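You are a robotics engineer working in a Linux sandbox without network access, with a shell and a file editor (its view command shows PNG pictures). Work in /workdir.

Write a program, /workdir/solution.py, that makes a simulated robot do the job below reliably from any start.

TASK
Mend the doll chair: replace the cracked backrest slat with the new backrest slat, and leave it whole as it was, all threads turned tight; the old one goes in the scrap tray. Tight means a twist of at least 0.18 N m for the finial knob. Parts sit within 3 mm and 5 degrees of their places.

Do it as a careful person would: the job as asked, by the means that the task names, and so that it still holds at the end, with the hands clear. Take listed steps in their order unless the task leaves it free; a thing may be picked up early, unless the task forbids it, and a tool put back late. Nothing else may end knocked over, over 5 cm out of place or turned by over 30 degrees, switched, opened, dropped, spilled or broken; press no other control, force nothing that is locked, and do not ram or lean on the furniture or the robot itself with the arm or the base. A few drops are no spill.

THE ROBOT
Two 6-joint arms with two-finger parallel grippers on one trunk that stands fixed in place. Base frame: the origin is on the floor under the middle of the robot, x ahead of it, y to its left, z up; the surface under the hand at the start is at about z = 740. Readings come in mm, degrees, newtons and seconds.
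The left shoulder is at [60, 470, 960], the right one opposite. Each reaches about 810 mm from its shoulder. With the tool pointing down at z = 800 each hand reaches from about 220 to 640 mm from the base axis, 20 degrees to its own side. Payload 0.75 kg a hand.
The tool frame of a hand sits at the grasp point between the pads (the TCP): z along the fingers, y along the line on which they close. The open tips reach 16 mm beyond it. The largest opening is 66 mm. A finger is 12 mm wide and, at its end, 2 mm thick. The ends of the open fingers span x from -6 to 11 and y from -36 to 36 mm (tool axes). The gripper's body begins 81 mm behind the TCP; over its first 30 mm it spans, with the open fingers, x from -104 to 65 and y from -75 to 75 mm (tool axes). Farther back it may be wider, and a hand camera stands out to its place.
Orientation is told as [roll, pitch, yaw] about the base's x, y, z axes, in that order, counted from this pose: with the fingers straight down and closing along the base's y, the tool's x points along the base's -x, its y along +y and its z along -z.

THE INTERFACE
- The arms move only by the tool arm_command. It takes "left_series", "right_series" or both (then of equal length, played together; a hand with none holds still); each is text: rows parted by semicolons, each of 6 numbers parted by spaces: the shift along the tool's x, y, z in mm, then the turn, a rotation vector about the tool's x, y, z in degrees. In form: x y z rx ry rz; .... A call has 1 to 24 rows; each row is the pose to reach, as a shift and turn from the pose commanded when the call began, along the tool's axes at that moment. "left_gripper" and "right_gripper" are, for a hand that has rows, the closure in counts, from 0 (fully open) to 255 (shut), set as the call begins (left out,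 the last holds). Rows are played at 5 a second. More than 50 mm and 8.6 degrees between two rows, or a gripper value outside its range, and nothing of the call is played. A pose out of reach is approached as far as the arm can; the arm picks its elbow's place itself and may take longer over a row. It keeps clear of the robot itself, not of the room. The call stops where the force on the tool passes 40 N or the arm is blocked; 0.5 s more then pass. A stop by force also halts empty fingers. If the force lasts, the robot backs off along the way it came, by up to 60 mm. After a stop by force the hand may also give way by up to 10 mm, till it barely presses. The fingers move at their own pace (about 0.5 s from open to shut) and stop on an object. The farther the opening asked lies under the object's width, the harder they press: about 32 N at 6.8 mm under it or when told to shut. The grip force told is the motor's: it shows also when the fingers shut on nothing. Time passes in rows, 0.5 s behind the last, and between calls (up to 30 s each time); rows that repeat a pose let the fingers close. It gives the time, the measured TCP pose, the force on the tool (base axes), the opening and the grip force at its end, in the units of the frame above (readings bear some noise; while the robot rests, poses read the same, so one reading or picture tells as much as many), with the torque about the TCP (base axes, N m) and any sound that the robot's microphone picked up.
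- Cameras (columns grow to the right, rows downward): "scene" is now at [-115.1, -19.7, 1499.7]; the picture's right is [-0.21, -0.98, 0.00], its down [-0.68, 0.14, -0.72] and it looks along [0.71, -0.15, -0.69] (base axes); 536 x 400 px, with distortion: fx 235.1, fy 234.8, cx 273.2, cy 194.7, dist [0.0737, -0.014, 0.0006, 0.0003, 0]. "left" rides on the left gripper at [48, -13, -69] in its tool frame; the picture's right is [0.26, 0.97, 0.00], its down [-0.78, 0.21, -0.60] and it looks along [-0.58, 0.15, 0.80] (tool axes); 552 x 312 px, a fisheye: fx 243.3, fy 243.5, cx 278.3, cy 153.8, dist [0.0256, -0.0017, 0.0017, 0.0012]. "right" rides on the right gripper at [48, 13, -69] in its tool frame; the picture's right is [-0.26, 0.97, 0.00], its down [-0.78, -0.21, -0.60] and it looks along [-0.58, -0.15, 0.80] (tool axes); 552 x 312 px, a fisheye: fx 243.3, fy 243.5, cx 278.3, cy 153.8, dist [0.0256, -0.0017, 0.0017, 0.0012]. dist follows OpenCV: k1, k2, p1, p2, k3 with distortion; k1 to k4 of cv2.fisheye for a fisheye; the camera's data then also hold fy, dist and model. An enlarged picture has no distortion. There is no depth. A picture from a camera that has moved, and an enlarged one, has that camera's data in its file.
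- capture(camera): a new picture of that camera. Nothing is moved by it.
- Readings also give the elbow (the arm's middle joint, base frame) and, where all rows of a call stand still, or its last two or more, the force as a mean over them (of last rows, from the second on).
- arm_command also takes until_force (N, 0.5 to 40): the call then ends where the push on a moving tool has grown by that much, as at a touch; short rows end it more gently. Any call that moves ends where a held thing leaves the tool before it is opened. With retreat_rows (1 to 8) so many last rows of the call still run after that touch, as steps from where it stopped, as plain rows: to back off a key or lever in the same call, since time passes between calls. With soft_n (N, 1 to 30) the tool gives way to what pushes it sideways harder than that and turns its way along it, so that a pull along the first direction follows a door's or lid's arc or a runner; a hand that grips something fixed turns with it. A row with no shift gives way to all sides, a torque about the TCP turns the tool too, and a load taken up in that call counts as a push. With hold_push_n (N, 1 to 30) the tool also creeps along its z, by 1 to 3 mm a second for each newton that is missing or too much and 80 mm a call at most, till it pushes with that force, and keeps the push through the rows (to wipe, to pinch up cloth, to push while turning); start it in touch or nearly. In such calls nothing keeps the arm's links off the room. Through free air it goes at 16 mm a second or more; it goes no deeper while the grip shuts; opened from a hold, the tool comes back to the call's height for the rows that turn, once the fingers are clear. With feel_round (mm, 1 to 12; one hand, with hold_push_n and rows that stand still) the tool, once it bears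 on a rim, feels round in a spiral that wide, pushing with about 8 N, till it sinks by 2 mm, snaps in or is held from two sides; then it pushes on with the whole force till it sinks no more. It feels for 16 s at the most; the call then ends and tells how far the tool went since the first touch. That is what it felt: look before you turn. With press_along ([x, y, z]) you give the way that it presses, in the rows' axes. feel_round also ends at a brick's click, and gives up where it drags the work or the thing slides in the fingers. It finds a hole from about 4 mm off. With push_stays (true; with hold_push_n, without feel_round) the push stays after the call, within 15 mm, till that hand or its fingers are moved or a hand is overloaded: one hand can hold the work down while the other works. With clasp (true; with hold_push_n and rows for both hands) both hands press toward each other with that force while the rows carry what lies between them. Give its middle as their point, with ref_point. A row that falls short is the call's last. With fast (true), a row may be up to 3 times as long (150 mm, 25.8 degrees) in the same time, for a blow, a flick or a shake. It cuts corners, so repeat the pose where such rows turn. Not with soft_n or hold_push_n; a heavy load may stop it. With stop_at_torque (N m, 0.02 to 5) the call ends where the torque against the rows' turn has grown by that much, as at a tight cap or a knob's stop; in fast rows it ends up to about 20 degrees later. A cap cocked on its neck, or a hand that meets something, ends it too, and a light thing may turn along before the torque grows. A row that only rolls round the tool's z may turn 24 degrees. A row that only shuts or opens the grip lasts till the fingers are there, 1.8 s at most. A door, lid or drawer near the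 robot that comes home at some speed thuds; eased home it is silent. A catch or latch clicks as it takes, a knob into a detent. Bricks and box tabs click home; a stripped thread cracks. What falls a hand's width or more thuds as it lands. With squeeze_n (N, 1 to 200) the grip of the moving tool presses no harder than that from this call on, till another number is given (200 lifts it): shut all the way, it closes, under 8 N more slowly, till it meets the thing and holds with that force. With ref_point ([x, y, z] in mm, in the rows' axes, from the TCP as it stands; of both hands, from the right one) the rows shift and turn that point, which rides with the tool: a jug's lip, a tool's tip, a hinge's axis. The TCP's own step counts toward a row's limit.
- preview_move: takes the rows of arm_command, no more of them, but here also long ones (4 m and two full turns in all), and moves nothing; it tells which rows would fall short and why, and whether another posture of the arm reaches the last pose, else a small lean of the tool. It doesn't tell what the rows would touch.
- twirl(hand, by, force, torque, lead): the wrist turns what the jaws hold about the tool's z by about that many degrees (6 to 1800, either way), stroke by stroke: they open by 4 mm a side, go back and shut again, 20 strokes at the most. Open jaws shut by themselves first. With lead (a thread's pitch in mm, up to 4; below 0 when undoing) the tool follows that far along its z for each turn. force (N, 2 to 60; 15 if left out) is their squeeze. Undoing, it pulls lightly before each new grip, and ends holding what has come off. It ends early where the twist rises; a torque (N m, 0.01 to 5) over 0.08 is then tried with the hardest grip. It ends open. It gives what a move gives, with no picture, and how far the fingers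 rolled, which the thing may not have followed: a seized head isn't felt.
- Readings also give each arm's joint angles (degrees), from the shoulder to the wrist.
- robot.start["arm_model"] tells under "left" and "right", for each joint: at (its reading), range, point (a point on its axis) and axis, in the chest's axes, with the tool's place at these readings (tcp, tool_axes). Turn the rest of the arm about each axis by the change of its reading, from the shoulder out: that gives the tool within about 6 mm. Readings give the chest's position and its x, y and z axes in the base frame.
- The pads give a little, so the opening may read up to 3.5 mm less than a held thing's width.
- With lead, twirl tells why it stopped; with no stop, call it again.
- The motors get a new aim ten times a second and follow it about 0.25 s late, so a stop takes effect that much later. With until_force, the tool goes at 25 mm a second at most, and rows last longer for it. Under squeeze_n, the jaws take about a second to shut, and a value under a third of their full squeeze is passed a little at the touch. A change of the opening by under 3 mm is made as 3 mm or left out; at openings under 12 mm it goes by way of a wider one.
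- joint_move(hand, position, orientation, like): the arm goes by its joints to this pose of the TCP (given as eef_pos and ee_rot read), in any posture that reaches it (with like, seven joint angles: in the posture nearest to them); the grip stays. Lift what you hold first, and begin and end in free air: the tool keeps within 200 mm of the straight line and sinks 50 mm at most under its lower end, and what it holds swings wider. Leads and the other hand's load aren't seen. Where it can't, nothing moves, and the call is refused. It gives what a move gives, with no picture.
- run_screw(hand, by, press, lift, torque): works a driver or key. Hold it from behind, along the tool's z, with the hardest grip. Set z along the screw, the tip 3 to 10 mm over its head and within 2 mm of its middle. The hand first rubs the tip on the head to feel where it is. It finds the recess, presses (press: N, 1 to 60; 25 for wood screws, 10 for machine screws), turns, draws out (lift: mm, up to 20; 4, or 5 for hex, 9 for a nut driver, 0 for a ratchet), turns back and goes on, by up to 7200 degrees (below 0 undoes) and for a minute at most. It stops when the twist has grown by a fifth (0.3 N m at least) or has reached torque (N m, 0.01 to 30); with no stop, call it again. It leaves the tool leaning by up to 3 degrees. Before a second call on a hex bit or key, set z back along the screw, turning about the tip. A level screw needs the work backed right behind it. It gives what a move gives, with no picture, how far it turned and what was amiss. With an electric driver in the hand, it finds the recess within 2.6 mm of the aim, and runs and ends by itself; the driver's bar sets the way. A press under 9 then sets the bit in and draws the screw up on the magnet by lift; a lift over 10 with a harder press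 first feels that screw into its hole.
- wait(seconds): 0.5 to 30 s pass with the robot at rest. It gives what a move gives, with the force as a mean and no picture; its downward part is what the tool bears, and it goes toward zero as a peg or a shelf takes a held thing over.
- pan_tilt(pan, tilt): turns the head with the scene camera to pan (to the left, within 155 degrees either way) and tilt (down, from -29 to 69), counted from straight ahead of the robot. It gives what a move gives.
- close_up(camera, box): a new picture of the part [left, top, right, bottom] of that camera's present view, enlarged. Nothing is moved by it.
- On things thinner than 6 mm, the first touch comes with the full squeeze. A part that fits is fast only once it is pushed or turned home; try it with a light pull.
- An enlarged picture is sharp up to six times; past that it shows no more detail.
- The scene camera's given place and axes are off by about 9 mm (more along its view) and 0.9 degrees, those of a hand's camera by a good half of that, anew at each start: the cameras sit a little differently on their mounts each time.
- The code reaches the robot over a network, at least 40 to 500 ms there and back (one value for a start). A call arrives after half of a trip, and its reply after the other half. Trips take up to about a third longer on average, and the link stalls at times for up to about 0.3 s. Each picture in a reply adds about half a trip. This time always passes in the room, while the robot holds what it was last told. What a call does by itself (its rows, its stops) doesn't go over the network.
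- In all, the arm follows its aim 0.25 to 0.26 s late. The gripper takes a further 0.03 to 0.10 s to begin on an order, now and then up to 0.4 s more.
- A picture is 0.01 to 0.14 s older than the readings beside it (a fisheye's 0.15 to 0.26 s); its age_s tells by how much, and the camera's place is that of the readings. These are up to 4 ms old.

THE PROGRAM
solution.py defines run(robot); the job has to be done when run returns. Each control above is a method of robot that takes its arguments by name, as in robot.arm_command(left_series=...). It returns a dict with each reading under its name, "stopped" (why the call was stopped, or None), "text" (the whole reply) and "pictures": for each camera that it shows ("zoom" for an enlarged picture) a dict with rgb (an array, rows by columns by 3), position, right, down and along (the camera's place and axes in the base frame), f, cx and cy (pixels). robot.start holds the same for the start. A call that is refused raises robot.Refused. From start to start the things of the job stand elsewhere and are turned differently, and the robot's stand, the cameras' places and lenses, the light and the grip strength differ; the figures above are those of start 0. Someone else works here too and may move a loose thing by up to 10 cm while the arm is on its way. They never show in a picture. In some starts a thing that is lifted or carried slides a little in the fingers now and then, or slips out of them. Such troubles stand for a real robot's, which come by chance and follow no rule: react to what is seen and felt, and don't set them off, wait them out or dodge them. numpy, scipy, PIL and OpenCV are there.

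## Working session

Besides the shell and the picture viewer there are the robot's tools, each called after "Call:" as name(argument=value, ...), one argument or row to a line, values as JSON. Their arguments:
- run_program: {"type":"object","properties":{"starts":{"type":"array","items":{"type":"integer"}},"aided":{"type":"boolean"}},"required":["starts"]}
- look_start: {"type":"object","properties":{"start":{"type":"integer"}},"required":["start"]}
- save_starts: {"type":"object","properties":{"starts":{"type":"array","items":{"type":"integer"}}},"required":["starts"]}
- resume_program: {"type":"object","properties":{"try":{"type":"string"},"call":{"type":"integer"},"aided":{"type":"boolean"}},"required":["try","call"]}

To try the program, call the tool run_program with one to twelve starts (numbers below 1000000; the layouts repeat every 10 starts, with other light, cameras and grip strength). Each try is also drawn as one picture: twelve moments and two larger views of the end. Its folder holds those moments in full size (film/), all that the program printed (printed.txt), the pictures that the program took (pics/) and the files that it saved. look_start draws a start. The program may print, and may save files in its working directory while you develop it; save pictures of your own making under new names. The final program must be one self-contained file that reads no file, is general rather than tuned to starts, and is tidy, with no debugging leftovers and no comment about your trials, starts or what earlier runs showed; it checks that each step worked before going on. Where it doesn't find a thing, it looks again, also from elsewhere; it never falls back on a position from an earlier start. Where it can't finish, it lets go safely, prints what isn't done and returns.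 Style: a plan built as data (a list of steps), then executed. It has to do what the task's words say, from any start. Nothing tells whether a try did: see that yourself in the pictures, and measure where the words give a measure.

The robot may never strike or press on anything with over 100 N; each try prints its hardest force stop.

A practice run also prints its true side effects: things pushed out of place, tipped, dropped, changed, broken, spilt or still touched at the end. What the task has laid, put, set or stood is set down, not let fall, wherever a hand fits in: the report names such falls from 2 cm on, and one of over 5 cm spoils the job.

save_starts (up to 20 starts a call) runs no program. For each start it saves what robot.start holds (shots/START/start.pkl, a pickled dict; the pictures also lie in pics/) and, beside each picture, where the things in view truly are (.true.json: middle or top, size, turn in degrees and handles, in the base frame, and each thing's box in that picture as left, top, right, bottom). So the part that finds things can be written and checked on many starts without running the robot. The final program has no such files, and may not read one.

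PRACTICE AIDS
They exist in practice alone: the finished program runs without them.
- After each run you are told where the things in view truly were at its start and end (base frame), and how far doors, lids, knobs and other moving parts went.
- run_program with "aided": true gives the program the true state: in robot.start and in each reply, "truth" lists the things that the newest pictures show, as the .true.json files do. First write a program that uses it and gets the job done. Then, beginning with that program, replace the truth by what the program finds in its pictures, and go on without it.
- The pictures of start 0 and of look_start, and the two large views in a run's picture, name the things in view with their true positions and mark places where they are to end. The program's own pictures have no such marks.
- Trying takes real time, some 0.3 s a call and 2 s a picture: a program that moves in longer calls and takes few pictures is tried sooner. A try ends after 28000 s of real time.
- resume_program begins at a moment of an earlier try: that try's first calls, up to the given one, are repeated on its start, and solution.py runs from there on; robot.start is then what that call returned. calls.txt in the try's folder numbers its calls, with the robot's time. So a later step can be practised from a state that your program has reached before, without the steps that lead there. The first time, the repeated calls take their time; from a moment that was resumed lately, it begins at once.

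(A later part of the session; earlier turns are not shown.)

```bash
cd /workdir; cat src/30_vision.py
```

```text
# ---------------------------------------------------------------- cameras

def given_pose(pic):
    axes = np.array([pic["right"], pic["down"], pic["along"]]).T
    return pose(Rotation.from_matrix(axes).as_matrix(), pic["position"])


def project(pic, X):
    """Pixels of points given in the camera's frame."""
    X = np.asarray(X, float).reshape(-1, 3)
    x, y = (X[:, :2] / np.maximum(X[:, 2:], 1e-3)).T
    k = pic.get("dist")
    if pic.get("model") == "fisheye":
        r = np.hypot(X[:, 0], X[:, 1]) + 1e-9
        t = np.arctan2(r, X[:, 2])
        bent = t * np.polyval([k[3], k[2], k[1], k[0], 1], t * t)
        x, y = X[:, 0] * bent / r, X[:, 1] * bent / r
    elif pic.get("model") == "radial":
        r2 = np.minimum(x * x + y * y, 3.0)
        g = np.polyval([k[4], k[1], k[0], 1], r2)
        x, y = (x * g + 2 * k[2] * x * y + k[3] * (r2 + 2 * x * x),
                y * g + 2 * k[3] * x * y + k[2] * (r2 + 2 * y * y))
    return np.c_[pic["f"] * x + pic["cx"], pic.get("fy", pic["f"]) * y + pic["cy"]]


def rays(pic, uv):
    """Directions, in the camera's frame, of pixels of a picture without fisheye."""
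    uv = np.asarray(uv, float).reshape(-1, 2)
    d = np.c_[(uv - [pic["cx"], pic["cy"]]) / pic["f"], np.ones(len(uv))]
    for _ in range(12):
        d[:, :2] += 0.8 * (uv - project(pic, d)) / pic["f"]
    return unit(d)


def features(pic):
    """Blueness, brightness and redness of each pixel, as logarithms, so that steps do not depend on the light."""
    if "features" not in pic:
        pic["colour"] = pic["rgb"].astype(np.float32)
        log = np.log(cv2.GaussianBlur(pic["colour"], (0, 0), 0.8) + 12)
        pic["features"] = np.dstack([log[..., 2] - log[..., 0], log.mean(2), log[..., 0] - log[..., 1]])
    return pic["features"]


def sample(image, uv):
    uv = uv.astype(np.float32)
    return cv2.remap(image, uv[..., 0], uv[..., 1], cv2.INTER_LINEAR, borderMode=cv2.BORDER_REPLICATE)


# ---------------------------------------------------------------- fitting shapes to pictures
# A scene is a dict: name -> (solids, pose). A view is (picture, camera pose, scene, names to follow).

FINEST = 0.3  # the shapes are true to about so many mm


def cast(scene, origin, dirs):
    """Distance to, kind of and name of the first thing that each ray meets."""
    best = np.full(len(dirs), np.inf)
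    kind = np.where(dirs[:, 2] < -0.35, BOARD, WALL)
    who = np.full(len(dirs), "", object)
    for name, (solids, T) in scene.items():
        o, d = xf(inv(T), origin), dirs @ T[:3, :3]
        for solid in solids:
            slope = d @ solid.planes[:, :3].T
            slope[slope == 0] = 1e-12
            t = -(solid.planes[:, :3] @ o + solid.planes[:, 3]) / slope
            near = np.where(slope < 0, t, -np.inf).max(1)
            far = np.where(slope > 0, t, np.inf).min(1)
            hit = (near < far) & (near > 0) & (near < best)
            best[hit], kind[hit], who[hit] = near[hit], solid.kind, name
    return best, kind, who


def contrast(inside, outside):
    """Weights on the features whose sum rises from the outside of an edge to its inside."""
    w = np.zeros((len(inside), 3))
    wood = (inside == OAK) | (inside == PALE)
    w[inside == BLUE] = (1.0, 0.0, -0.5)
    w[inside == OAK] = (-0.9, 0.35, 0.0)
    w[inside == PALE] = (-0.3, 0.7, 0.0)
    w[wood & (outside == BLUE)] = (-1.0, 0.3, 0.0)
    w[wood & (outside == RED)] = (0.0, 0.3, -1.0)
    w[(inside == PALE) & ((outside == OAK) | (outside == WALL))] = (1.0, 0.0, -1.0)
    w[(inside == OAK) & ((outside == PALE) | (outside == WALL))] = (-1.0, 0.0, 1.0)
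    w[inside == RED] = (0.0, 0.0, 1.0)
    w[inside == DARK] = (0.0, -0.7, 0.0)
    return w


class Outline:
    """The points of a thing's outline that a camera should see, and the edges found for them."""

    def __init__(self, pic, C, scene, name, spacing=5.0):
        solids, T = scene[name]
        self.pic, self.name = pic, name
        eye = xf(inv(T), C[:3, 3])
        far = np.linalg.norm(eye - np.mean([solid.points.mean(0) for solid in solids], axis=0))
        self.grain = max(1.0, FINEST * pic["f"] / far)  # pixels that count as one
        rows = np.vstack([self.along(solid, eye, spacing * self.grain / pic["f"]) for solid in solids if solid.track])
        P, along, out, kind = rows[:, :3], rows[:, 3:6], rows[:, 6:9], rows[:, 9].astype(int)
        reach = np.linalg.norm(P - eye, axis=1)
        pixel = reach[:, None] / pic["f"]
        _, inside, who = cast(scene, C[:3, 3], unit(xf(T, P - (0.3 + pixel) * out) - C[:3, 3]))
        depth, outside, _ = cast(scene, C[:3, 3], unit(xf(T, P + (1.2 + pixel) * out) - C[:3, 3]))
        seen = inv(C) @ T
        uv = project(pic, xf(seen, P))
        ok = (who == name) & (inside == kind) & (outside != kind) & (depth > reach - 4)
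        ok &= (xf(seen, P)[:, 2] > 20) & (uv > 4).all(1) & (uv < np.array(pic["rgb"].shape[1::-1]) - 5).all(1)
        self.P, self.uv, self.weights = P[ok], uv[ok], contrast(kind[ok], outside[ok])
        self.woody = np.isin(kind[ok], (OAK, PALE)) & np.isin(outside[ok], (OAK, PALE, WALL))  # either may be brighter
        self.t = unit(project(pic, xf(seen, self.P + 0.5 * along[ok])) - self.uv)
        self.n = self.t[:, ::-1] * [1, -1]
        self.n *= np.sign(((project(pic, xf(seen, self.P + 0.5 * out[ok])) - self.uv) * self.n).sum(1))[:, None]

    @staticmethod
    def along(solid, eye, spacing):
        """Rows of point, direction, outward normal and kind along the silhouette of one solid."""
        a, b, n1, n2 = solid.edges.transpose(1, 0, 2)
        sil = (((eye - a) * n1).sum(1) > 0) != (((eye - a) * n2).sum(1) > 0)
        a, b, n1, n2 = a[sil], b[sil], n1[sil], n2[sil]
        length, t, view = np.linalg.norm(b - a, axis=1), unit(b - a), (a + b) / 2 - eye
        across = np.cross(t, view)
        out = unit(across) * np.sign((across * (n1 + n2)).sum(1))[:, None]
        trim = np.minimum(1.5 * solid.bevel, 0.25 * length)
        span = length - 2 * trim
        count = (span * np.linalg.norm(across, axis=1) / (view * view).sum(1) / spacing + 0.5).astype(int)
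        e = np.repeat(np.arange(len(a)), count)
        u = (np.arange(len(e)) - np.repeat(np.cumsum(count) - count, count) + 0.5) / count[e]
        first = a + solid.bevel * (out - (n1 + n2) / (1 + (n1 * n2).sum(1))[:, None])
        return np.c_[first[e] + (trim[e] + u * span[e])[:, None] * t[e], t[e], out[e], np.full(len(e), solid.kind)]

    def seek(self, reach):
        """Finds each point's edge within `reach` pixels along its normal, to a fraction of a pixel."""
        R = int(np.ceil(reach * self.grain))
        s = np.arange(-R - 5, R + 5.1)
        grid = self.uv[:, None] + s[None, :, None] * self.n[:, None]
        feat = sum(sample(features(self.pic), grid + k * self.t[:, None]) for k in (-1.5, 0, 1.5)) / 3
        colour = sum(sample(self.pic["colour"], grid + k * self.t[:, None]) for k in (-1.5, -0.5, 0.5, 1.5)) / 4
        level = (feat * self.weights[:, None]).sum(2)
        step = level[:, 4:-6] - level[:, 6:-4]
        step += 0.6 * self.woody[:, None] * np.abs(feat[:, 4:-6, 1] - feat[:, 6:-4, 1])
        wide = np.pad(step, ((0, 0), (1, 1)), constant_values=np.inf)
        step = step * ((step >= wide[:, :-2]) & (step >= wide[:, 2:]))
        k = np.argmax(np.minimum(step, 0.3) * (1 - 0.6 * np.abs(s[5:-5]) / R), 1)
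        i = np.arange(len(k))
        window = colour[i[:, None], k[:, None] + np.arange(1, 10)]
        change = window[:, 1:3].mean(1) - window[:, 6:8].mean(1)
        slope = np.maximum(((window[:, :-1] - window[:, 1:]) * change[:, None]).sum(2), 0) + 1e-6
        x, at = np.arange(8) - 3.5, np.zeros(len(k))
        for _ in range(3):
            mass = slope ** 2 * np.exp(-0.5 * ((x - at[:, None]) / 1.5) ** 2)
            at = (mass * x).sum(1) / mass.sum(1)
        self.found = self.uv + (s[k + 5] + at)[:, None] * self.n
        self.trust = np.clip((step[i, k] - 0.03) / 0.12, 0, 1) * (np.abs(at) < 2.5)

    def miss(self, C, scene):
        seen = project(self.pic, xf(inv(C) @ scene[self.name][1], self.P))
        return ((seen - self.found) * self.n).sum(1) / self.grain


class Fit:
    """Finds the parameters x, about 0 within sigma, for which views(x) agree with the pictures' edges."""

    def __init__(self, views, sigma, reaches=(8, 5, 3, 3), x=None, spacing=5.0):
        sigma = np.asarray(sigma, float)
        self.x = np.zeros(len(sigma)) if x is None else np.array(x, float)
        self.information = np.diag(sigma ** -2)
        self.tally = {}
        for reach in reaches:
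            lines = [(i, Outline(pic, C, scene, name, spacing))
                     for i, (pic, C, scene, names) in enumerate(views(self.x)) for name in names]
            lines = [(i, line) for i, line in lines if len(line.P)]
            if not lines:
                return
            for _, line in lines:
                line.seek(reach)

            def misses(x):
                now = views(x)
                return np.concatenate([line.miss(*now[i][1:3]) for i, line in lines])

            trust = np.concatenate([line.trust for _, line in lines])
            r = misses(self.x)
            J = np.array([(misses(self.x + d) - r) / 0.01 for d in 0.01 * np.eye(len(sigma))]).T
            step = np.zeros(len(sigma))
            for scale in np.maximum(reach / np.array([1.5, 2, 3, 4, 5]), 0.6):
                w = trust / (1 + ((r + J @ step) / scale) ** 2) ** 2 / scale ** 2
                self.information = J.T @ (w[:, None] * J) + np.diag(sigma ** -2)
                step = -np.linalg.solve(self.information, J.T @ (w * r) + self.x / sigma ** 2)
            self.x = self.x + step
        now = views(self.x)
        for i, line in lines:
            good = (np.abs(line.miss(*now[i][1:3])) < 1.2) & (line.trust > 0.2)
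            self.tally[i, line.name] = np.array([good.sum(), len(good)])

    def agreement(self, name=None):
        """The share of outline points that lie on an edge; 0 where too few of them are in view."""
        good, total = sum((t for (_, n), t in self.tally.items() if name in (None, n)), np.zeros(2))
        return good / total if total >= 12 else 0.0


def slide(pic, C, scene, names, span, rolls=(0,), cells=10):
    """Slides and rolls an outline over the picture, up to span pixels. Returns score, points before and after."""
    lines = [Outline(pic, C, scene, name, 7.0) for name in names]
    uv, n, weights = (np.vstack([getattr(line, a) for line in lines]) for a in ("uv", "n", "weights"))
    best = (-1.0, uv, uv)
    if len(uv) < 8:
        return best
    cell = span / cells
    blur = max(1, round(cell))
    if ("blurred", blur) not in pic:
        pic["blurred", blur] = cv2.GaussianBlur(features(pic), (0, 0), blur * 0.5)
    feat = pic["blurred", blur]
    share = np.exp(4 * (n @ n.T - 1)).sum(1) ** -0.5  # short ends count nearly as much as long sides
    shifts = np.array(list(product(np.arange(-cells, cells + 1) * cell, repeat=2)))[:, None]
    for roll in rolls:
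        R = rz(roll)[:2, :2]
        u, m = (uv - uv.mean(0)) @ R.T + uv.mean(0), n @ R.T * max(1.5, cell)
        rise = sample(feat, u - m + shifts) - sample(feat, u + m + shifts)
        score = np.clip(np.einsum("spk,pk->sp", rise, weights), -0.1, 0.3) @ share / share.sum()
        if score.max() > best[0]:
            best = (score.max(), uv, u + shifts[np.argmax(score)])
    return best


def guesses(pic, C, others, shape, near, radius, turns):
    """Poses within a radius of `near`, and turned from it by one of `turns`, at which the picture may show the
    shape. Only places of its colour are tried. The likeliest come first."""
    first = shape.solids[0]
    low, high = shape.blocks[0]
    mark = np.r_[(low + high)[:2] / 2, high[2]]
    centre, tile = xf(near, mark), np.clip(0.6 * shape.size.max(), 40, 100)
    count = int(radius / tile + 0.99)
    tiles = centre + np.array([(a, b, 0) for a, b in product(range(-count, count + 1), repeat=2)]) * tile
    inner = np.array([(a, b, 0) for a, b in product(np.linspace(-0.5, 0.5, 9), repeat=2)]) * tile
    spots = (tiles[:, None] + inner).reshape(-1, 3)
    seen = xf(inv(C), spots)
    uv = project(pic, seen)
    shown = (seen[:, 2] > 20) & (uv > 0).all(1) & (uv < pic["rgb"].shape[1::-1]).all(1)
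    shown &= np.isinf(cast(others, C[:3, 3], unit(spots - C[:3, 3]))[0])
    if not shown.any():
        return []
    level = sample(features(pic), uv[None])[0] @ contrast(np.array([first.kind]), np.array([BOARD]))[0]
    likely = (shown & (level > np.percentile(level[shown], 25) + 0.22)).reshape(len(tiles), -1).any(1)
    likely &= np.linalg.norm(tiles - centre, axis=1) < radius + tile / 2
    found = []
    for place in tiles[likely]:
        span = 0.55 * tile * pic["f"] / xf(inv(C), place)[2]
        tries = []
        for turn in turns:
            R = rz(turn) @ near[:3, :3]
            score, before, after = slide(pic, C, {"it": (shape.solids, pose(R, place - R @ mark))}, ["it"], span)
            if score > 0:
                pixel = project(pic, xf(inv(C), place)) + (after - before).mean(0)
                ray = C[:3, :3] @ rays(pic, pixel)[0]
                tries.append((score, pose(R, C[:3, 3] + ray * (place[2] - C[2, 3]) / ray[2] - R @ mark)))
        found += sorted(tries, key=lambda t: -t[0])[:2]
    return [T for _, T in sorted(found, key=lambda t: -t[0])[:8]]


def orbit(C, v, about):
    """The camera at C, shifted by v[:3] and turned by v[3:6] about a point."""
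    return shift(*about) @ se3(v) @ shift(*-np.asarray(about)) @ C


def place_camera(pic, C, scene, names, about, doubt):
    """The camera pose at which the named things look as they do; C may be off by `doubt` degrees."""
    starts = [C]
    if doubt > 1:
        _, before, after = slide(pic, C, scene, names, np.radians(doubt) * pic["f"], np.linspace(-0.7, 0.7, 5) * doubt, 12)
        if len(before) >= 8:
            starts = [C @ pose(Rotation.align_vectors(rays(pic, before), rays(pic, after))[0].as_matrix())]
    best = None
    for reaches in ((12, 8, 5, 3, 3), (22, 16, 12, 8, 5, 3, 3), (6, 5, 4, 3, 3)):
        fit = Fit(lambda x: [(pic, orbit(starts[0], x, about), scene, names)], [25] * 3 + [6] * 3, reaches)
        if best is None or fit.agreement() > best.agreement():
            best = fit
        if best.agreement() > 0.8:
            break
    return orbit(starts[0], best.x, about), best
```

```bash
cd /workdir; cat src/40_arm.py src/50_bench.py
```

```text
# ---------------------------------------------------------------- the arms

JOINTS = [0, 1, 3, 4, 5, 6]  # the readings' third joint does not move
STICK = np.array([0.30, 0.50, 0.42, 0.33, 0.15, 0.30])  # how far a command must lead a joint to move it
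CREEP = np.array([0.25, 0.40, 0.50, 0.25, 0.05, 0.15])  # how far a slowly moving joint trails its command
SAG = np.array([0.0, -0.25, -0.05, 0.0, -0.1, 0.0])  # the lead that holds a joint against its weight
TRAVEL = TABLE + 320  # at this height of the tool a held part passes over the chair
FAST_ROLL = 23.9


class Trouble(Exception):
    """A step did not work."""


class Arm:
    """One arm. Poses given to it and told by it are true ones: readings corrected by `offsets`."""

    def __init__(self, robot, hand):
        self.robot, self.hand = robot, hand
        model, chest = robot.start["arm_model"][hand], np.array(robot.start["chest position"])
        self.zero, self.limits = np.array(model["at"])[JOINTS], np.array(model["range"])[JOINTS]
        self.points, self.axes = np.array(model["point"])[JOINTS] + chest, unit(np.array(model["axis"])[JOINTS])
        self.tool = pose(Rotation.from_matrix(np.array(model["tool_axes"]).T).as_matrix(), model["tcp"] + chest)
        self.shoulder = self.points[1]
        self.offsets, self.lead = np.zeros(6), SAG
        self.take(robot.start)
        self.resync()
        self.lens = robot.start["pictures"][hand]
        self.mount = self.given_mount = inv(self.read) @ given_pose(self.lens)

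    def chain(self, q):
        """Tool pose, joint axes and points on them at the joint angles q."""
        T, axes, points = EYE, [], []
        for axis, point, angle in zip(self.axes, self.points, q - self.zero):
            axes.append(T[:3, :3] @ axis)
            points.append(xf(T, point))
            R = rot(axis * angle)
            T = T @ pose(R, point - R @ point)
        return T @ self.tool, np.array(axes), np.array(points)

    def solve(self, T, q):
        """Joint angles near q for the tool pose T, and how far they miss it."""
        for _ in range(30):
            F, axes, points = self.chain(q)
            miss = np.r_[T[:3, 3] - F[:3, 3], 3.5 * rotvec(T[:3, :3] @ F[:3, :3].T)]
            if np.abs(miss).max() < 1e-3:
                break
            J = np.vstack([np.radians(np.cross(axes, F[:3, 3] - points)).T, 3.5 * axes.T])
            step = np.linalg.solve(J.T @ J + 1e-3 * np.eye(6), J.T @ miss)
            q = q + step * min(1.0, 20 / np.abs(step).max())
        return q, np.abs(miss).max()

    def bearing(self, T):
        return np.degrees(np.arctan2(T[1, 3] - self.shoulder[1], T[0, 3] - self.shoulder[0]))

    def angles(self, T, near=None):
        """Joint readings at which the tool is truly at T, near the given ones or else in the usual posture.
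        None where T is out of reach."""
        if near is None:
            seed = self.zero.copy()
            seed[0] += wrap(self.bearing(T) - self.bearing(self.tool)) * self.axes[0, 2]
            F, axes, _ = self.chain(seed)
            seed[5] += rotvec(T[:3, :3] @ F[:3, :3].T) @ axes[5]
            q, miss = self.solve(T, seed)
            q[5] = wrap(q[5])
        else:
            q, miss = self.solve(T, near + self.offsets)
        q = q - self.offsets
        inside = (q > self.limits[:, 0] + 2).all() and (q < self.limits[:, 1] - 2).all()
        bent = q[2] > 14 and q[1] > -24  # the elbow is not straight, and the upper arm does not lean far back
        return q if miss < 0.1 and inside and bent else None

    def reaches(self, *poses):
        return all(self.angles(T) is not None for T in poses)

    def take(self, reply):
        self.reply = reply
        R = Rotation.from_euler("xyz", self.reading("ee_rot"), degrees=True).as_matrix() @ DOWN
        self.read = pose(R, self.reading("eef_pos"))
        self.q = self.solve(self.read, np.array(self.reading("joint angles"))[JOINTS])[0]
        self.pose = self.chain(self.q + self.offsets)[0]

    def reading(self, name):
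        return self.reply[f"{self.hand}_{name}"]

    def resync(self):
        """After a stop the robot takes the pose that it reads as the commanded one."""
        self.commanded, self.goal = self.read, self.pose

    def send(self, rows, opening=None, **options):
        """Commands rows of shifts and turns. Returns why they were stopped, or None."""
        for first in range(0, len(rows), 24):
            back = inv(se3(rows[first - 1])) if first else EYE
            part = [six(back @ se3(row)) if first else row for row in rows[first:first + 24]]
            options[f"{self.hand}_series"] = "; ".join(" ".join(f"{v:.3f}" for v in row) for row in part)
            if opening is not None:
                options[f"{self.hand}_gripper"] = int(round(255 * (1 - opening / 66)))
            self.take(self.robot.arm_command(**options))
            if self.reply["stopped"]:
                self.resync()
                return self.reply["stopped"]
            self.commanded = self.commanded @ se3(part[-1])
        return None

    def play(self, joint_rows, opening=None):
        why = self.send([six(inv(self.commanded) @ self.chain(q)[0]) for q in joint_rows], opening)
        if why:
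            raise Trouble(f"the {self.hand} arm was stopped: {why}")

    def path(self, poses, step, turn):
        """Joint readings along straight lines from the present goal through the poses."""
        A, rows = self.goal, [self.solve(self.goal, self.q + self.offsets)[0] - self.offsets]
        for B in poses:
            far, angle = gap(A, B)
            count = max(1, int(np.ceil(max(far / step, angle / turn))))
            for k in range(1, count + 1):
                rows.append(self.angles(between(A, B, k / count), rows[-1]))
                if rows[-1] is None:
                    raise Trouble(f"the {self.hand} arm does not reach {np.round(B[:3, 3])}")
            A = B
        return np.array(rows)

    def move(self, *poses, step=40.0, turn=7.2, opening=None):
        """Moves in straight lines, leading each joint by its friction."""
        q = self.path(poses, step, turn)
        rows = list(q[1:] + SAG + STICK * np.clip(np.diff(q, axis=0) / 0.05, -1, 1))
        self.goal, self.lead = poses[-1], SAG
        self.play(rows + [rows[-1], q[-1] + SAG], opening)

    def settle(self, T, points, within):
        """Brings the tool to rest at T, until the points that ride with it lie that near their places. A joint
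        trails by the same amount whenever it creeps up from the same side, so the run-up is repeated with a
        corrected lead. It comes from the side from which the joint will go on when the tool sinks."""
        if gap(self.goal, T)[0] > 15 or gap(self.goal, T)[1] > 2:
            self.move(T, step=15, turn=4)
        target, lower = self.path([T, shift(z=-1) @ T], 100, 20)[-2:]
        side = np.where(lower - target < -0.02, -1.0, 1.0)
        if self.lead is SAG:
            self.lead = SAG + side * CREEP
        self.goal = T
        run_up = np.r_[1, np.linspace(1, 0, 8), 0][:, None] * side * 1.5
        for k in range(5):
            self.play(target + self.lead - run_up)
            miss = (xf(self.pose, points) - xf(T, points)) * (1, 1, 0.5)
            if np.linalg.norm(miss, axis=1).max() < within:
                break
            self.lead = self.lead + (target - self.q) * (0.9 if k == 0 else 0.6)

    def trim(self):
        """Corrects the lead by what the joints now miss."""
        self.lead = self.lead + 0.8 * (self.path([self.goal], 100, 20)[-1] - self.q)

    def sink(self, T, step=3.0):
        """Goes on slowly to T with the lead that settling has found."""
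        q = self.path([T], step, 1.0)[1:] + self.lead
        self.goal = T
        self.play(list(q) + [q[-1]])

    def grip(self, opening):
        why = self.send(np.zeros((3, 6)), opening)
        if why:
            raise Trouble(f"the {self.hand} hand was stopped: {why}")

    def roll(self, by, step=FAST_ROLL, wait=0, **options):
        """Turns the wrist's last joint alone, after `wait` still rows. Returns why it was stopped, or None."""
        rolls = [0] * wait + list(np.linspace(0, by, 1 + max(1, int(np.ceil(abs(by) / step))))[1:])
        self.goal = self.goal @ pose(rz(by))
        return self.send([(0, 0, 0, 0, 0, angle) for angle in rolls], **options)

    def overhead(self, T):
        """T raised to the travelling height, and drawn in as far as the arm's reach asks."""
        inward = rz(self.bearing(T)) @ (-1, 0, 0)
        for far in range(0, 200, 15):
            high = shift(*(far * inward + (0, 0, max(0, TRAVEL - T[2, 3])))) @ T
            q = self.angles(high)
            if q is not None and q[2] > 25:
                return high
        raise Trouble(f"the {self.hand} arm does not reach over {np.round(T[:3, 3])}")

    def travel(self, T, opening=None):
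        """Goes up, across and down to T. The way across is bent as the joints would go, so that the wrist turns
        the way that its range allows."""
        start, over = self.overhead(self.goal), self.overhead(T)
        via = self.chain((self.path([start], 100, 20)[-1] + self.angles(over)) / 2 + self.offsets)[0]
        via[2, 3] = (start[2, 3] + over[2, 3]) / 2
        way = [start] * bool(gap(self.goal, start)[0] > 10) + [via] * bool(max(gap(start, over)) > 60) + [over]
        self.move(*way, opening=opening)
        if gap(over, T)[0] > 1:
            self.move(T, step=35 if gap(over, T)[0] > 100 else 15)


# ---------------------------------------------------------------- what stands on the table, and the eyes on it

# How far a thing may be from where it is believed to be, in its own axes (mm and degrees), by what it rests on.
DOUBT = {"table": (10, 10, 1, 0.4, 0.4, 10), "chair": (2, 2, 5, 1.5, 1.5, 2), "hand": (4, 0.7, 5, 1, 6, 1)}
RECOGNISED = 0.6  # share of an outline that must lie on edges in the pictures
CONFIRMED = 0.48  # the same for a thing that is seen where it is expected
CHAIR_CENTRE = np.array([0, -40, 150.0])
BACKREST = np.array(list(product((-95, 95), (-14, 14), (106, 280))))
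CELL, CELLS = 10.0, 70  # the map of the table reaches this many cells from the right shoulder


class Thing:
    """A shape that rests `on` the table, the chair or the right hand, at the pose `at` in that frame."""

    def __init__(self, shape, on, at):
        self.shape, self.on, self.at = shape, on, at


class Bench:
    def __init__(self, robot):
        self.robot = robot
        self.left, self.right = Arm(robot, "left"), Arm(robot, "right")
        self.lenses = dict(robot.start["pictures"])
        self.head = given_pose(self.lenses["scene"])
        self.head_fix = EYE
        self.camera_doubt = {"right": (6, 1.5), "left": (3, 0.8), "scene": (10, 0.9)}
        self.things = {}
        self.floor = TABLE

    # ------------------------------------------------------------ where things are

    def where(self, name, trial=None):
        thing = self.things[name]
        at = (trial or {}).get(name, thing.at)
        if thing.on == "table":
            return at
        return (self.right.pose if thing.on == "hand" else self.where("chair", trial)) @ at

    def note(self, name, on, T):
        thing = self.things[name]
        thing.on, thing.at = on, EYE
        thing.at = inv(self.where(name)) @ T

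    def standing(self, T, height=0.0):
        return flat(T[0, 3], T[1, 3], yaw_of(T), self.floor + height)

    def resting_on(self, base):
        return [name for name, thing in self.things.items() if thing.on == base]

    def with_riders(self, name):
        return [name] + self.resting_on(name)

    def scene(self, trial=None):
        return {name: (thing.shape.solids, self.where(name, trial)) for name, thing in self.things.items()}

    def hands(self):
        return {arm.hand: (hand_shape(arm.reading("opening")).solids, arm.pose) for arm in (self.left, self.right)}

    def others(self, name):
        return [other for other in self.things if other not in self.with_riders(name)]

    def obstacles(self, names, trial=None):
        return [(self.things[name].shape, self.where(name, trial)) for name in names]

    # ------------------------------------------------------------ pictures

    def camera(self, name):
        if name == "scene":
            return self.head_fix @ self.head
        arm = self.left if name == "left" else self.right
        return arm.pose @ arm.mount

    def turn_head(self, pan, tilt):
        self.robot.pan_tilt(pan=pan, tilt=tilt)
        self.lenses["scene"] = self.robot.capture(camera="scene")["pictures"]["scene"]
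        self.head = given_pose(self.lenses["scene"])

    def shot(self, camera, points, margin=8):
        """An enlarged picture round the points, with the camera's name and pose."""
        lens, C = self.lenses[camera], self.camera(camera)
        height, width = lens["rgb"].shape[:2]
        rim = 0 if camera == "scene" else 65  # the far sides of a fisheye do not enlarge well
        uv = project(lens, xf(inv(C), points))
        low = np.clip(uv.min(0) - margin, (rim, 0), (width - rim - 41, height - 41))
        high = np.clip(uv.max(0) + margin, low + 40, (width - rim - 1, height - 1))
        reply = self.robot.close_up(camera=camera, box=[int(v) for v in (*low, *high)])
        return camera, reply["pictures"]["zoom"], C

    def fit(self, shots, names, first=None, reaches=(14, 9, 6, 4, 3, 3)):
        """Fits the named things to the pictures. Returns their poses, as `at`, and the fit."""
        start = {name: (first or {}).get(name, self.things[name].at) for name in names}
        about = xf(self.where(names[0], start), self.things[names[0]].shape.middle)
        hands = self.hands()
        sigma = []
        for name in names:
            thing = self.things[name]
            sigma += DOUBT[thing.on][:5] + (10 if thing.shape is KNOB else DOUBT[thing.on][5],)
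        sigma += [doubt for camera, _, _ in shots for doubt in np.repeat(self.camera_doubt[camera], 3)]

        def poses(x):
            return {name: start[name] @ orbit(EYE, v, self.things[name].shape.middle)
                    for name, v in zip(names, x.reshape(-1, 6))}

        def views(x):
            scene = {**self.scene(poses(x)), **hands}
            return [(pic, orbit(C, v, about), scene, names)
                    for (_, pic, C), v in zip(shots, x.reshape(-1, 6)[len(names):])]

        fit = Fit(views, sigma, reaches)
        return poses(fit.x), fit

    def look(self, names, cameras, points, alternatives=()):
        """Measures the named things anew. If they are not recognised about where they are believed to be, the
        last of them is also tried at the alternatives, which are moves in its own frame. Tells if all were seen."""
        shots = [self.shot(camera, points) for camera in cameras]
        last, middle = self.things[names[-1]].at, self.things[names[-1]].shape.middle
        tries = []
        for move in [np.zeros(6), *alternatives]:
            at, fit = self.fit(shots, names, {names[-1]: last @ orbit(EYE, move, middle)})
            tries.append((min(fit.agreement(name) for name in names), at))
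            if tries[-1][0] > RECOGNISED + 0.15:
                break
        agreement, at = max(tries, key=lambda t: t[0])
        if agreement > CONFIRMED:
            for name in names:
                self.things[name].at = at[name]
        return agreement > CONFIRMED

    def search(self, shot, name, near, radius, turn=180):
        """Seeks a standing thing within a radius and a turn of `near`. Tells if it was found."""
        thing, (_, pic, C) = self.things[name], shot
        turn = min(turn, thing.shape.period / 2)
        turns = np.linspace(-turn, turn, 2 * int(np.ceil(turn / 10)) + 1)
        scene = self.scene()
        others = {other: scene[other] for other in self.others(name)}
        best = (RECOGNISED, None)
        for guess in guesses(pic, C, others, thing.shape, near, radius, turns):
            pixels = 10 * min(pic["f"] / np.linalg.norm(guess[:3, 3] - C[:3, 3]), 1 / FINEST)
            at, fit = self.fit([shot], [name], {name: guess}, np.r_[np.geomspace(max(pixels, 6), 3, 5), 3])
            if fit.agreement() > best[0]:
                best = (fit.agreement(), at[name])
            if best[0] > 0.85:
                break
        if best[1] is not None:
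            thing.at = best[1]
        return best[1] is not None

    def darkness(self, shot, name):
        """The share of a slat's front that is much darker than its wood, as a crack is."""
        _, pic, C = shot
        face = xf(self.where(name), list(product(np.linspace(-40, 40, 41), [-6], np.linspace(14, 30, 9))))
        light = sample(features(pic), project(pic, xf(inv(C), face))[None])[0, :, 1]
        return float(np.mean(light < np.percentile(light, 75) - 0.6))

    # ------------------------------------------------------------ calibration

    def sight_chair(self, camera, doubt):
        """The camera's pose in the chair's frame, from a new picture; None where the chair is not recognised."""
        W = self.where("chair")
        arm = self.left if camera == "left" else self.right
        points = xf(W, np.vstack([CHAIR.corners * (1, 1, 0.45), BACKREST]))
        if camera == "right":
            points = np.vstack([points, xf(arm.pose, list(product((-6, 12), (-36, 36), (2, 18))))])
        _, pic, C = self.shot(camera, points, 2 * doubt)
        scene = {name: (self.things[name].shape.solids, inv(W) @ self.where(name)) for name in self.with_riders("chair")}
        names = [name for name in ("chair", "rail") if name in scene]
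        C, fit = place_camera(pic, inv(W) @ C, scene, names, CHAIR_CENTRE, doubt)
        if camera != "scene":
            scene["hand"] = (hand_shape(arm.reading("opening")).solids, C @ inv(arm.mount))
            C, fit = place_camera(pic, C, scene, names, CHAIR_CENTRE, 0)
        return (pic, C, fit) if fit.agreement() > 0.7 else None

    def calibrate(self, sightings):
        """Finds the right arm's joint offsets, its camera's mount and the chair's place from sightings of the
        chair, each with the joint readings and the opening. The fingertips in the pictures tie the mount down."""
        arm, W = self.right, self.where("chair")

        def weight(information, mm, degrees):
            spread = np.linalg.inv(information) + np.diag(np.repeat([mm, degrees], 3) ** 2)
            return np.linalg.cholesky(np.linalg.inv(spread)).T

        def chair(x):
            return shift(*x[:3]) @ W @ pose(rz(x[3]))

        def misses(x, tips):
            rows = [x / [100, 100, 1, 30, 6, 6, 6, 0.6, 0.6, 0.6, 0.01, 0.6, 0.8, 4, 4, 4]]
            for (_, C, _, q, _), w in zip(sightings, weights):
                camera = inv(chair(x)) @ arm.chain(q + x[10:])[0] @ arm.given_mount @ se3(x[4:10])
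                rows.append(w @ six(shift(*-CHAIR_CENTRE) @ camera @ inv(C) @ shift(*CHAIR_CENTRE)))
            return np.concatenate(rows + [w @ (x[4:10] - mount) for mount, w in tips])

        weights = [weight(fit.information, 0.3, 0.08) for _, _, fit, _, _ in sightings]
        x = least_squares(misses, np.zeros(16), loss="soft_l1", args=([],)).x
        ends = [(pic, {"tips": ([finger(s, opening, length, length == 20) for s in (-1, 1) for length in (20, 40)], EYE)})
                for pic, _, _, _, opening in sightings]
        fit = Fit(lambda v: [(pic, arm.given_mount @ se3(x[4:10] + v), scene, ["tips"]) for pic, scene in ends],
                  [2, 2, 2, 0.4, 0.4, 0.4], (14, 10, 6, 4, 3), spacing=3)
        if fit.agreement() > RECOGNISED:
            tips = [(x[4:10] + fit.x, weight(fit.information / 4, 0.15, 0.05))]
            x = least_squares(misses, x, loss="soft_l1", args=(tips,)).x
        arm.offsets, arm.mount = x[10:], arm.given_mount @ se3(x[4:10])
        arm.take(arm.reply)
        arm.goal, self.camera_doubt["right"] = arm.pose, (0.3, 0.1)
        self.things["chair"].at, self.floor = chair(x), chair(x)[2, 3]

    def align_head(self):
        """Moves the head camera into the right arm's frame."""
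        _, pic, C = self.shot("scene", xf(self.where("chair"), np.vstack([CHAIR.corners, BACKREST])), 12)
        scene, about = {**self.scene(), **self.hands()}, xf(self.where("chair"), CHAIR_CENTRE)
        _, before, after = slide(pic, C, scene, ["chair", "rail"], np.radians(3) * pic["f"], (-2, 0, 2), 12)
        aside = np.r_[(before - after).mean(0), 0] * xf(inv(C), about)[2] / pic["f"]
        fit = Fit(lambda x: [(pic, orbit(C, x, about), scene, ["chair", "rail"])], [30, 30, 10, 1, 1, 3],
                  (16, 12, 8, 5, 3, 3), np.r_[C[:3, :3] @ aside, 0, 0, 0])
        if fit.agreement() < RECOGNISED:
            raise Trouble("the head camera does not recognise the chair")
        self.head_fix, self.camera_doubt["scene"] = orbit(EYE, fit.x, about) @ self.head_fix, (2, 0.2)

    # ------------------------------------------------------------ the map of the table

    def map_table(self, pic):
        """Notes for each cell how far the bare table reaches round it, and how far the room for the hand, which
        also has the space in front of the table."""
        C, steps = self.camera("scene"), np.arange(-CELLS, CELLS + 1) * CELL
        cells = np.array([(x, y, 0) for x in steps for y in steps]) + np.r_[self.right.shoulder[:2], self.floor]
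        uv = project(pic, xf(inv(C), cells))
        shown = (uv > 0).all(1) & (uv < pic["rgb"].shape[1::-1]).all(1)
        hidden = np.isfinite(cast(self.scene(), C[:3, 3], unit(cells - C[:3, 3]))[0])
        feat = sample(features(pic), uv[None])[0]
        apart = np.min([np.linalg.norm(cells - self.where(name)[:3, 3], axis=1) for name in self.resting_on("table")], 0)
        change = feat - np.median(feat[shown & ~hidden & (apart < 150)], axis=0)
        bare = shown & (change > (-0.2, -0.9, -0.1)).all(1) & (change < (0.17, 0.35, 0.15)).all(1)
        grid, kernel = (len(steps), len(steps)), np.ones((3, 3), np.uint8)
        table = bare.reshape(grid).astype(np.uint8) | cv2.dilate(hidden.reshape(grid).astype(np.uint8), kernel)
        _, labels = cv2.connectedComponents(cv2.morphologyEx(table, cv2.MORPH_OPEN, kernel), connectivity=4)
        table = (labels == labels.flat[np.argmin(apart)]).astype(np.uint8)
        table = cv2.morphologyEx(table, cv2.MORPH_CLOSE, kernel)
        room = np.maximum.accumulate(table[::-1], axis=0)[::-1].copy()
        self.maps = {name: CELL * (cv2.distanceTransform(mask, cv2.DIST_L2, 5) - cv2.distanceTransform(1 - mask, cv2.DIST_L2, 5))
                     for name, mask in (("table", table), ("room", room))}

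    def margin(self, which, points):
        """How far the points lie within the "table" or the "room"."""
        cell = (points[:, :2] - self.right.shoulder[:2]) / CELL + CELLS
        return float(sample(self.maps[which], cell[None, :, ::-1]).min()) - CELL / 2
```

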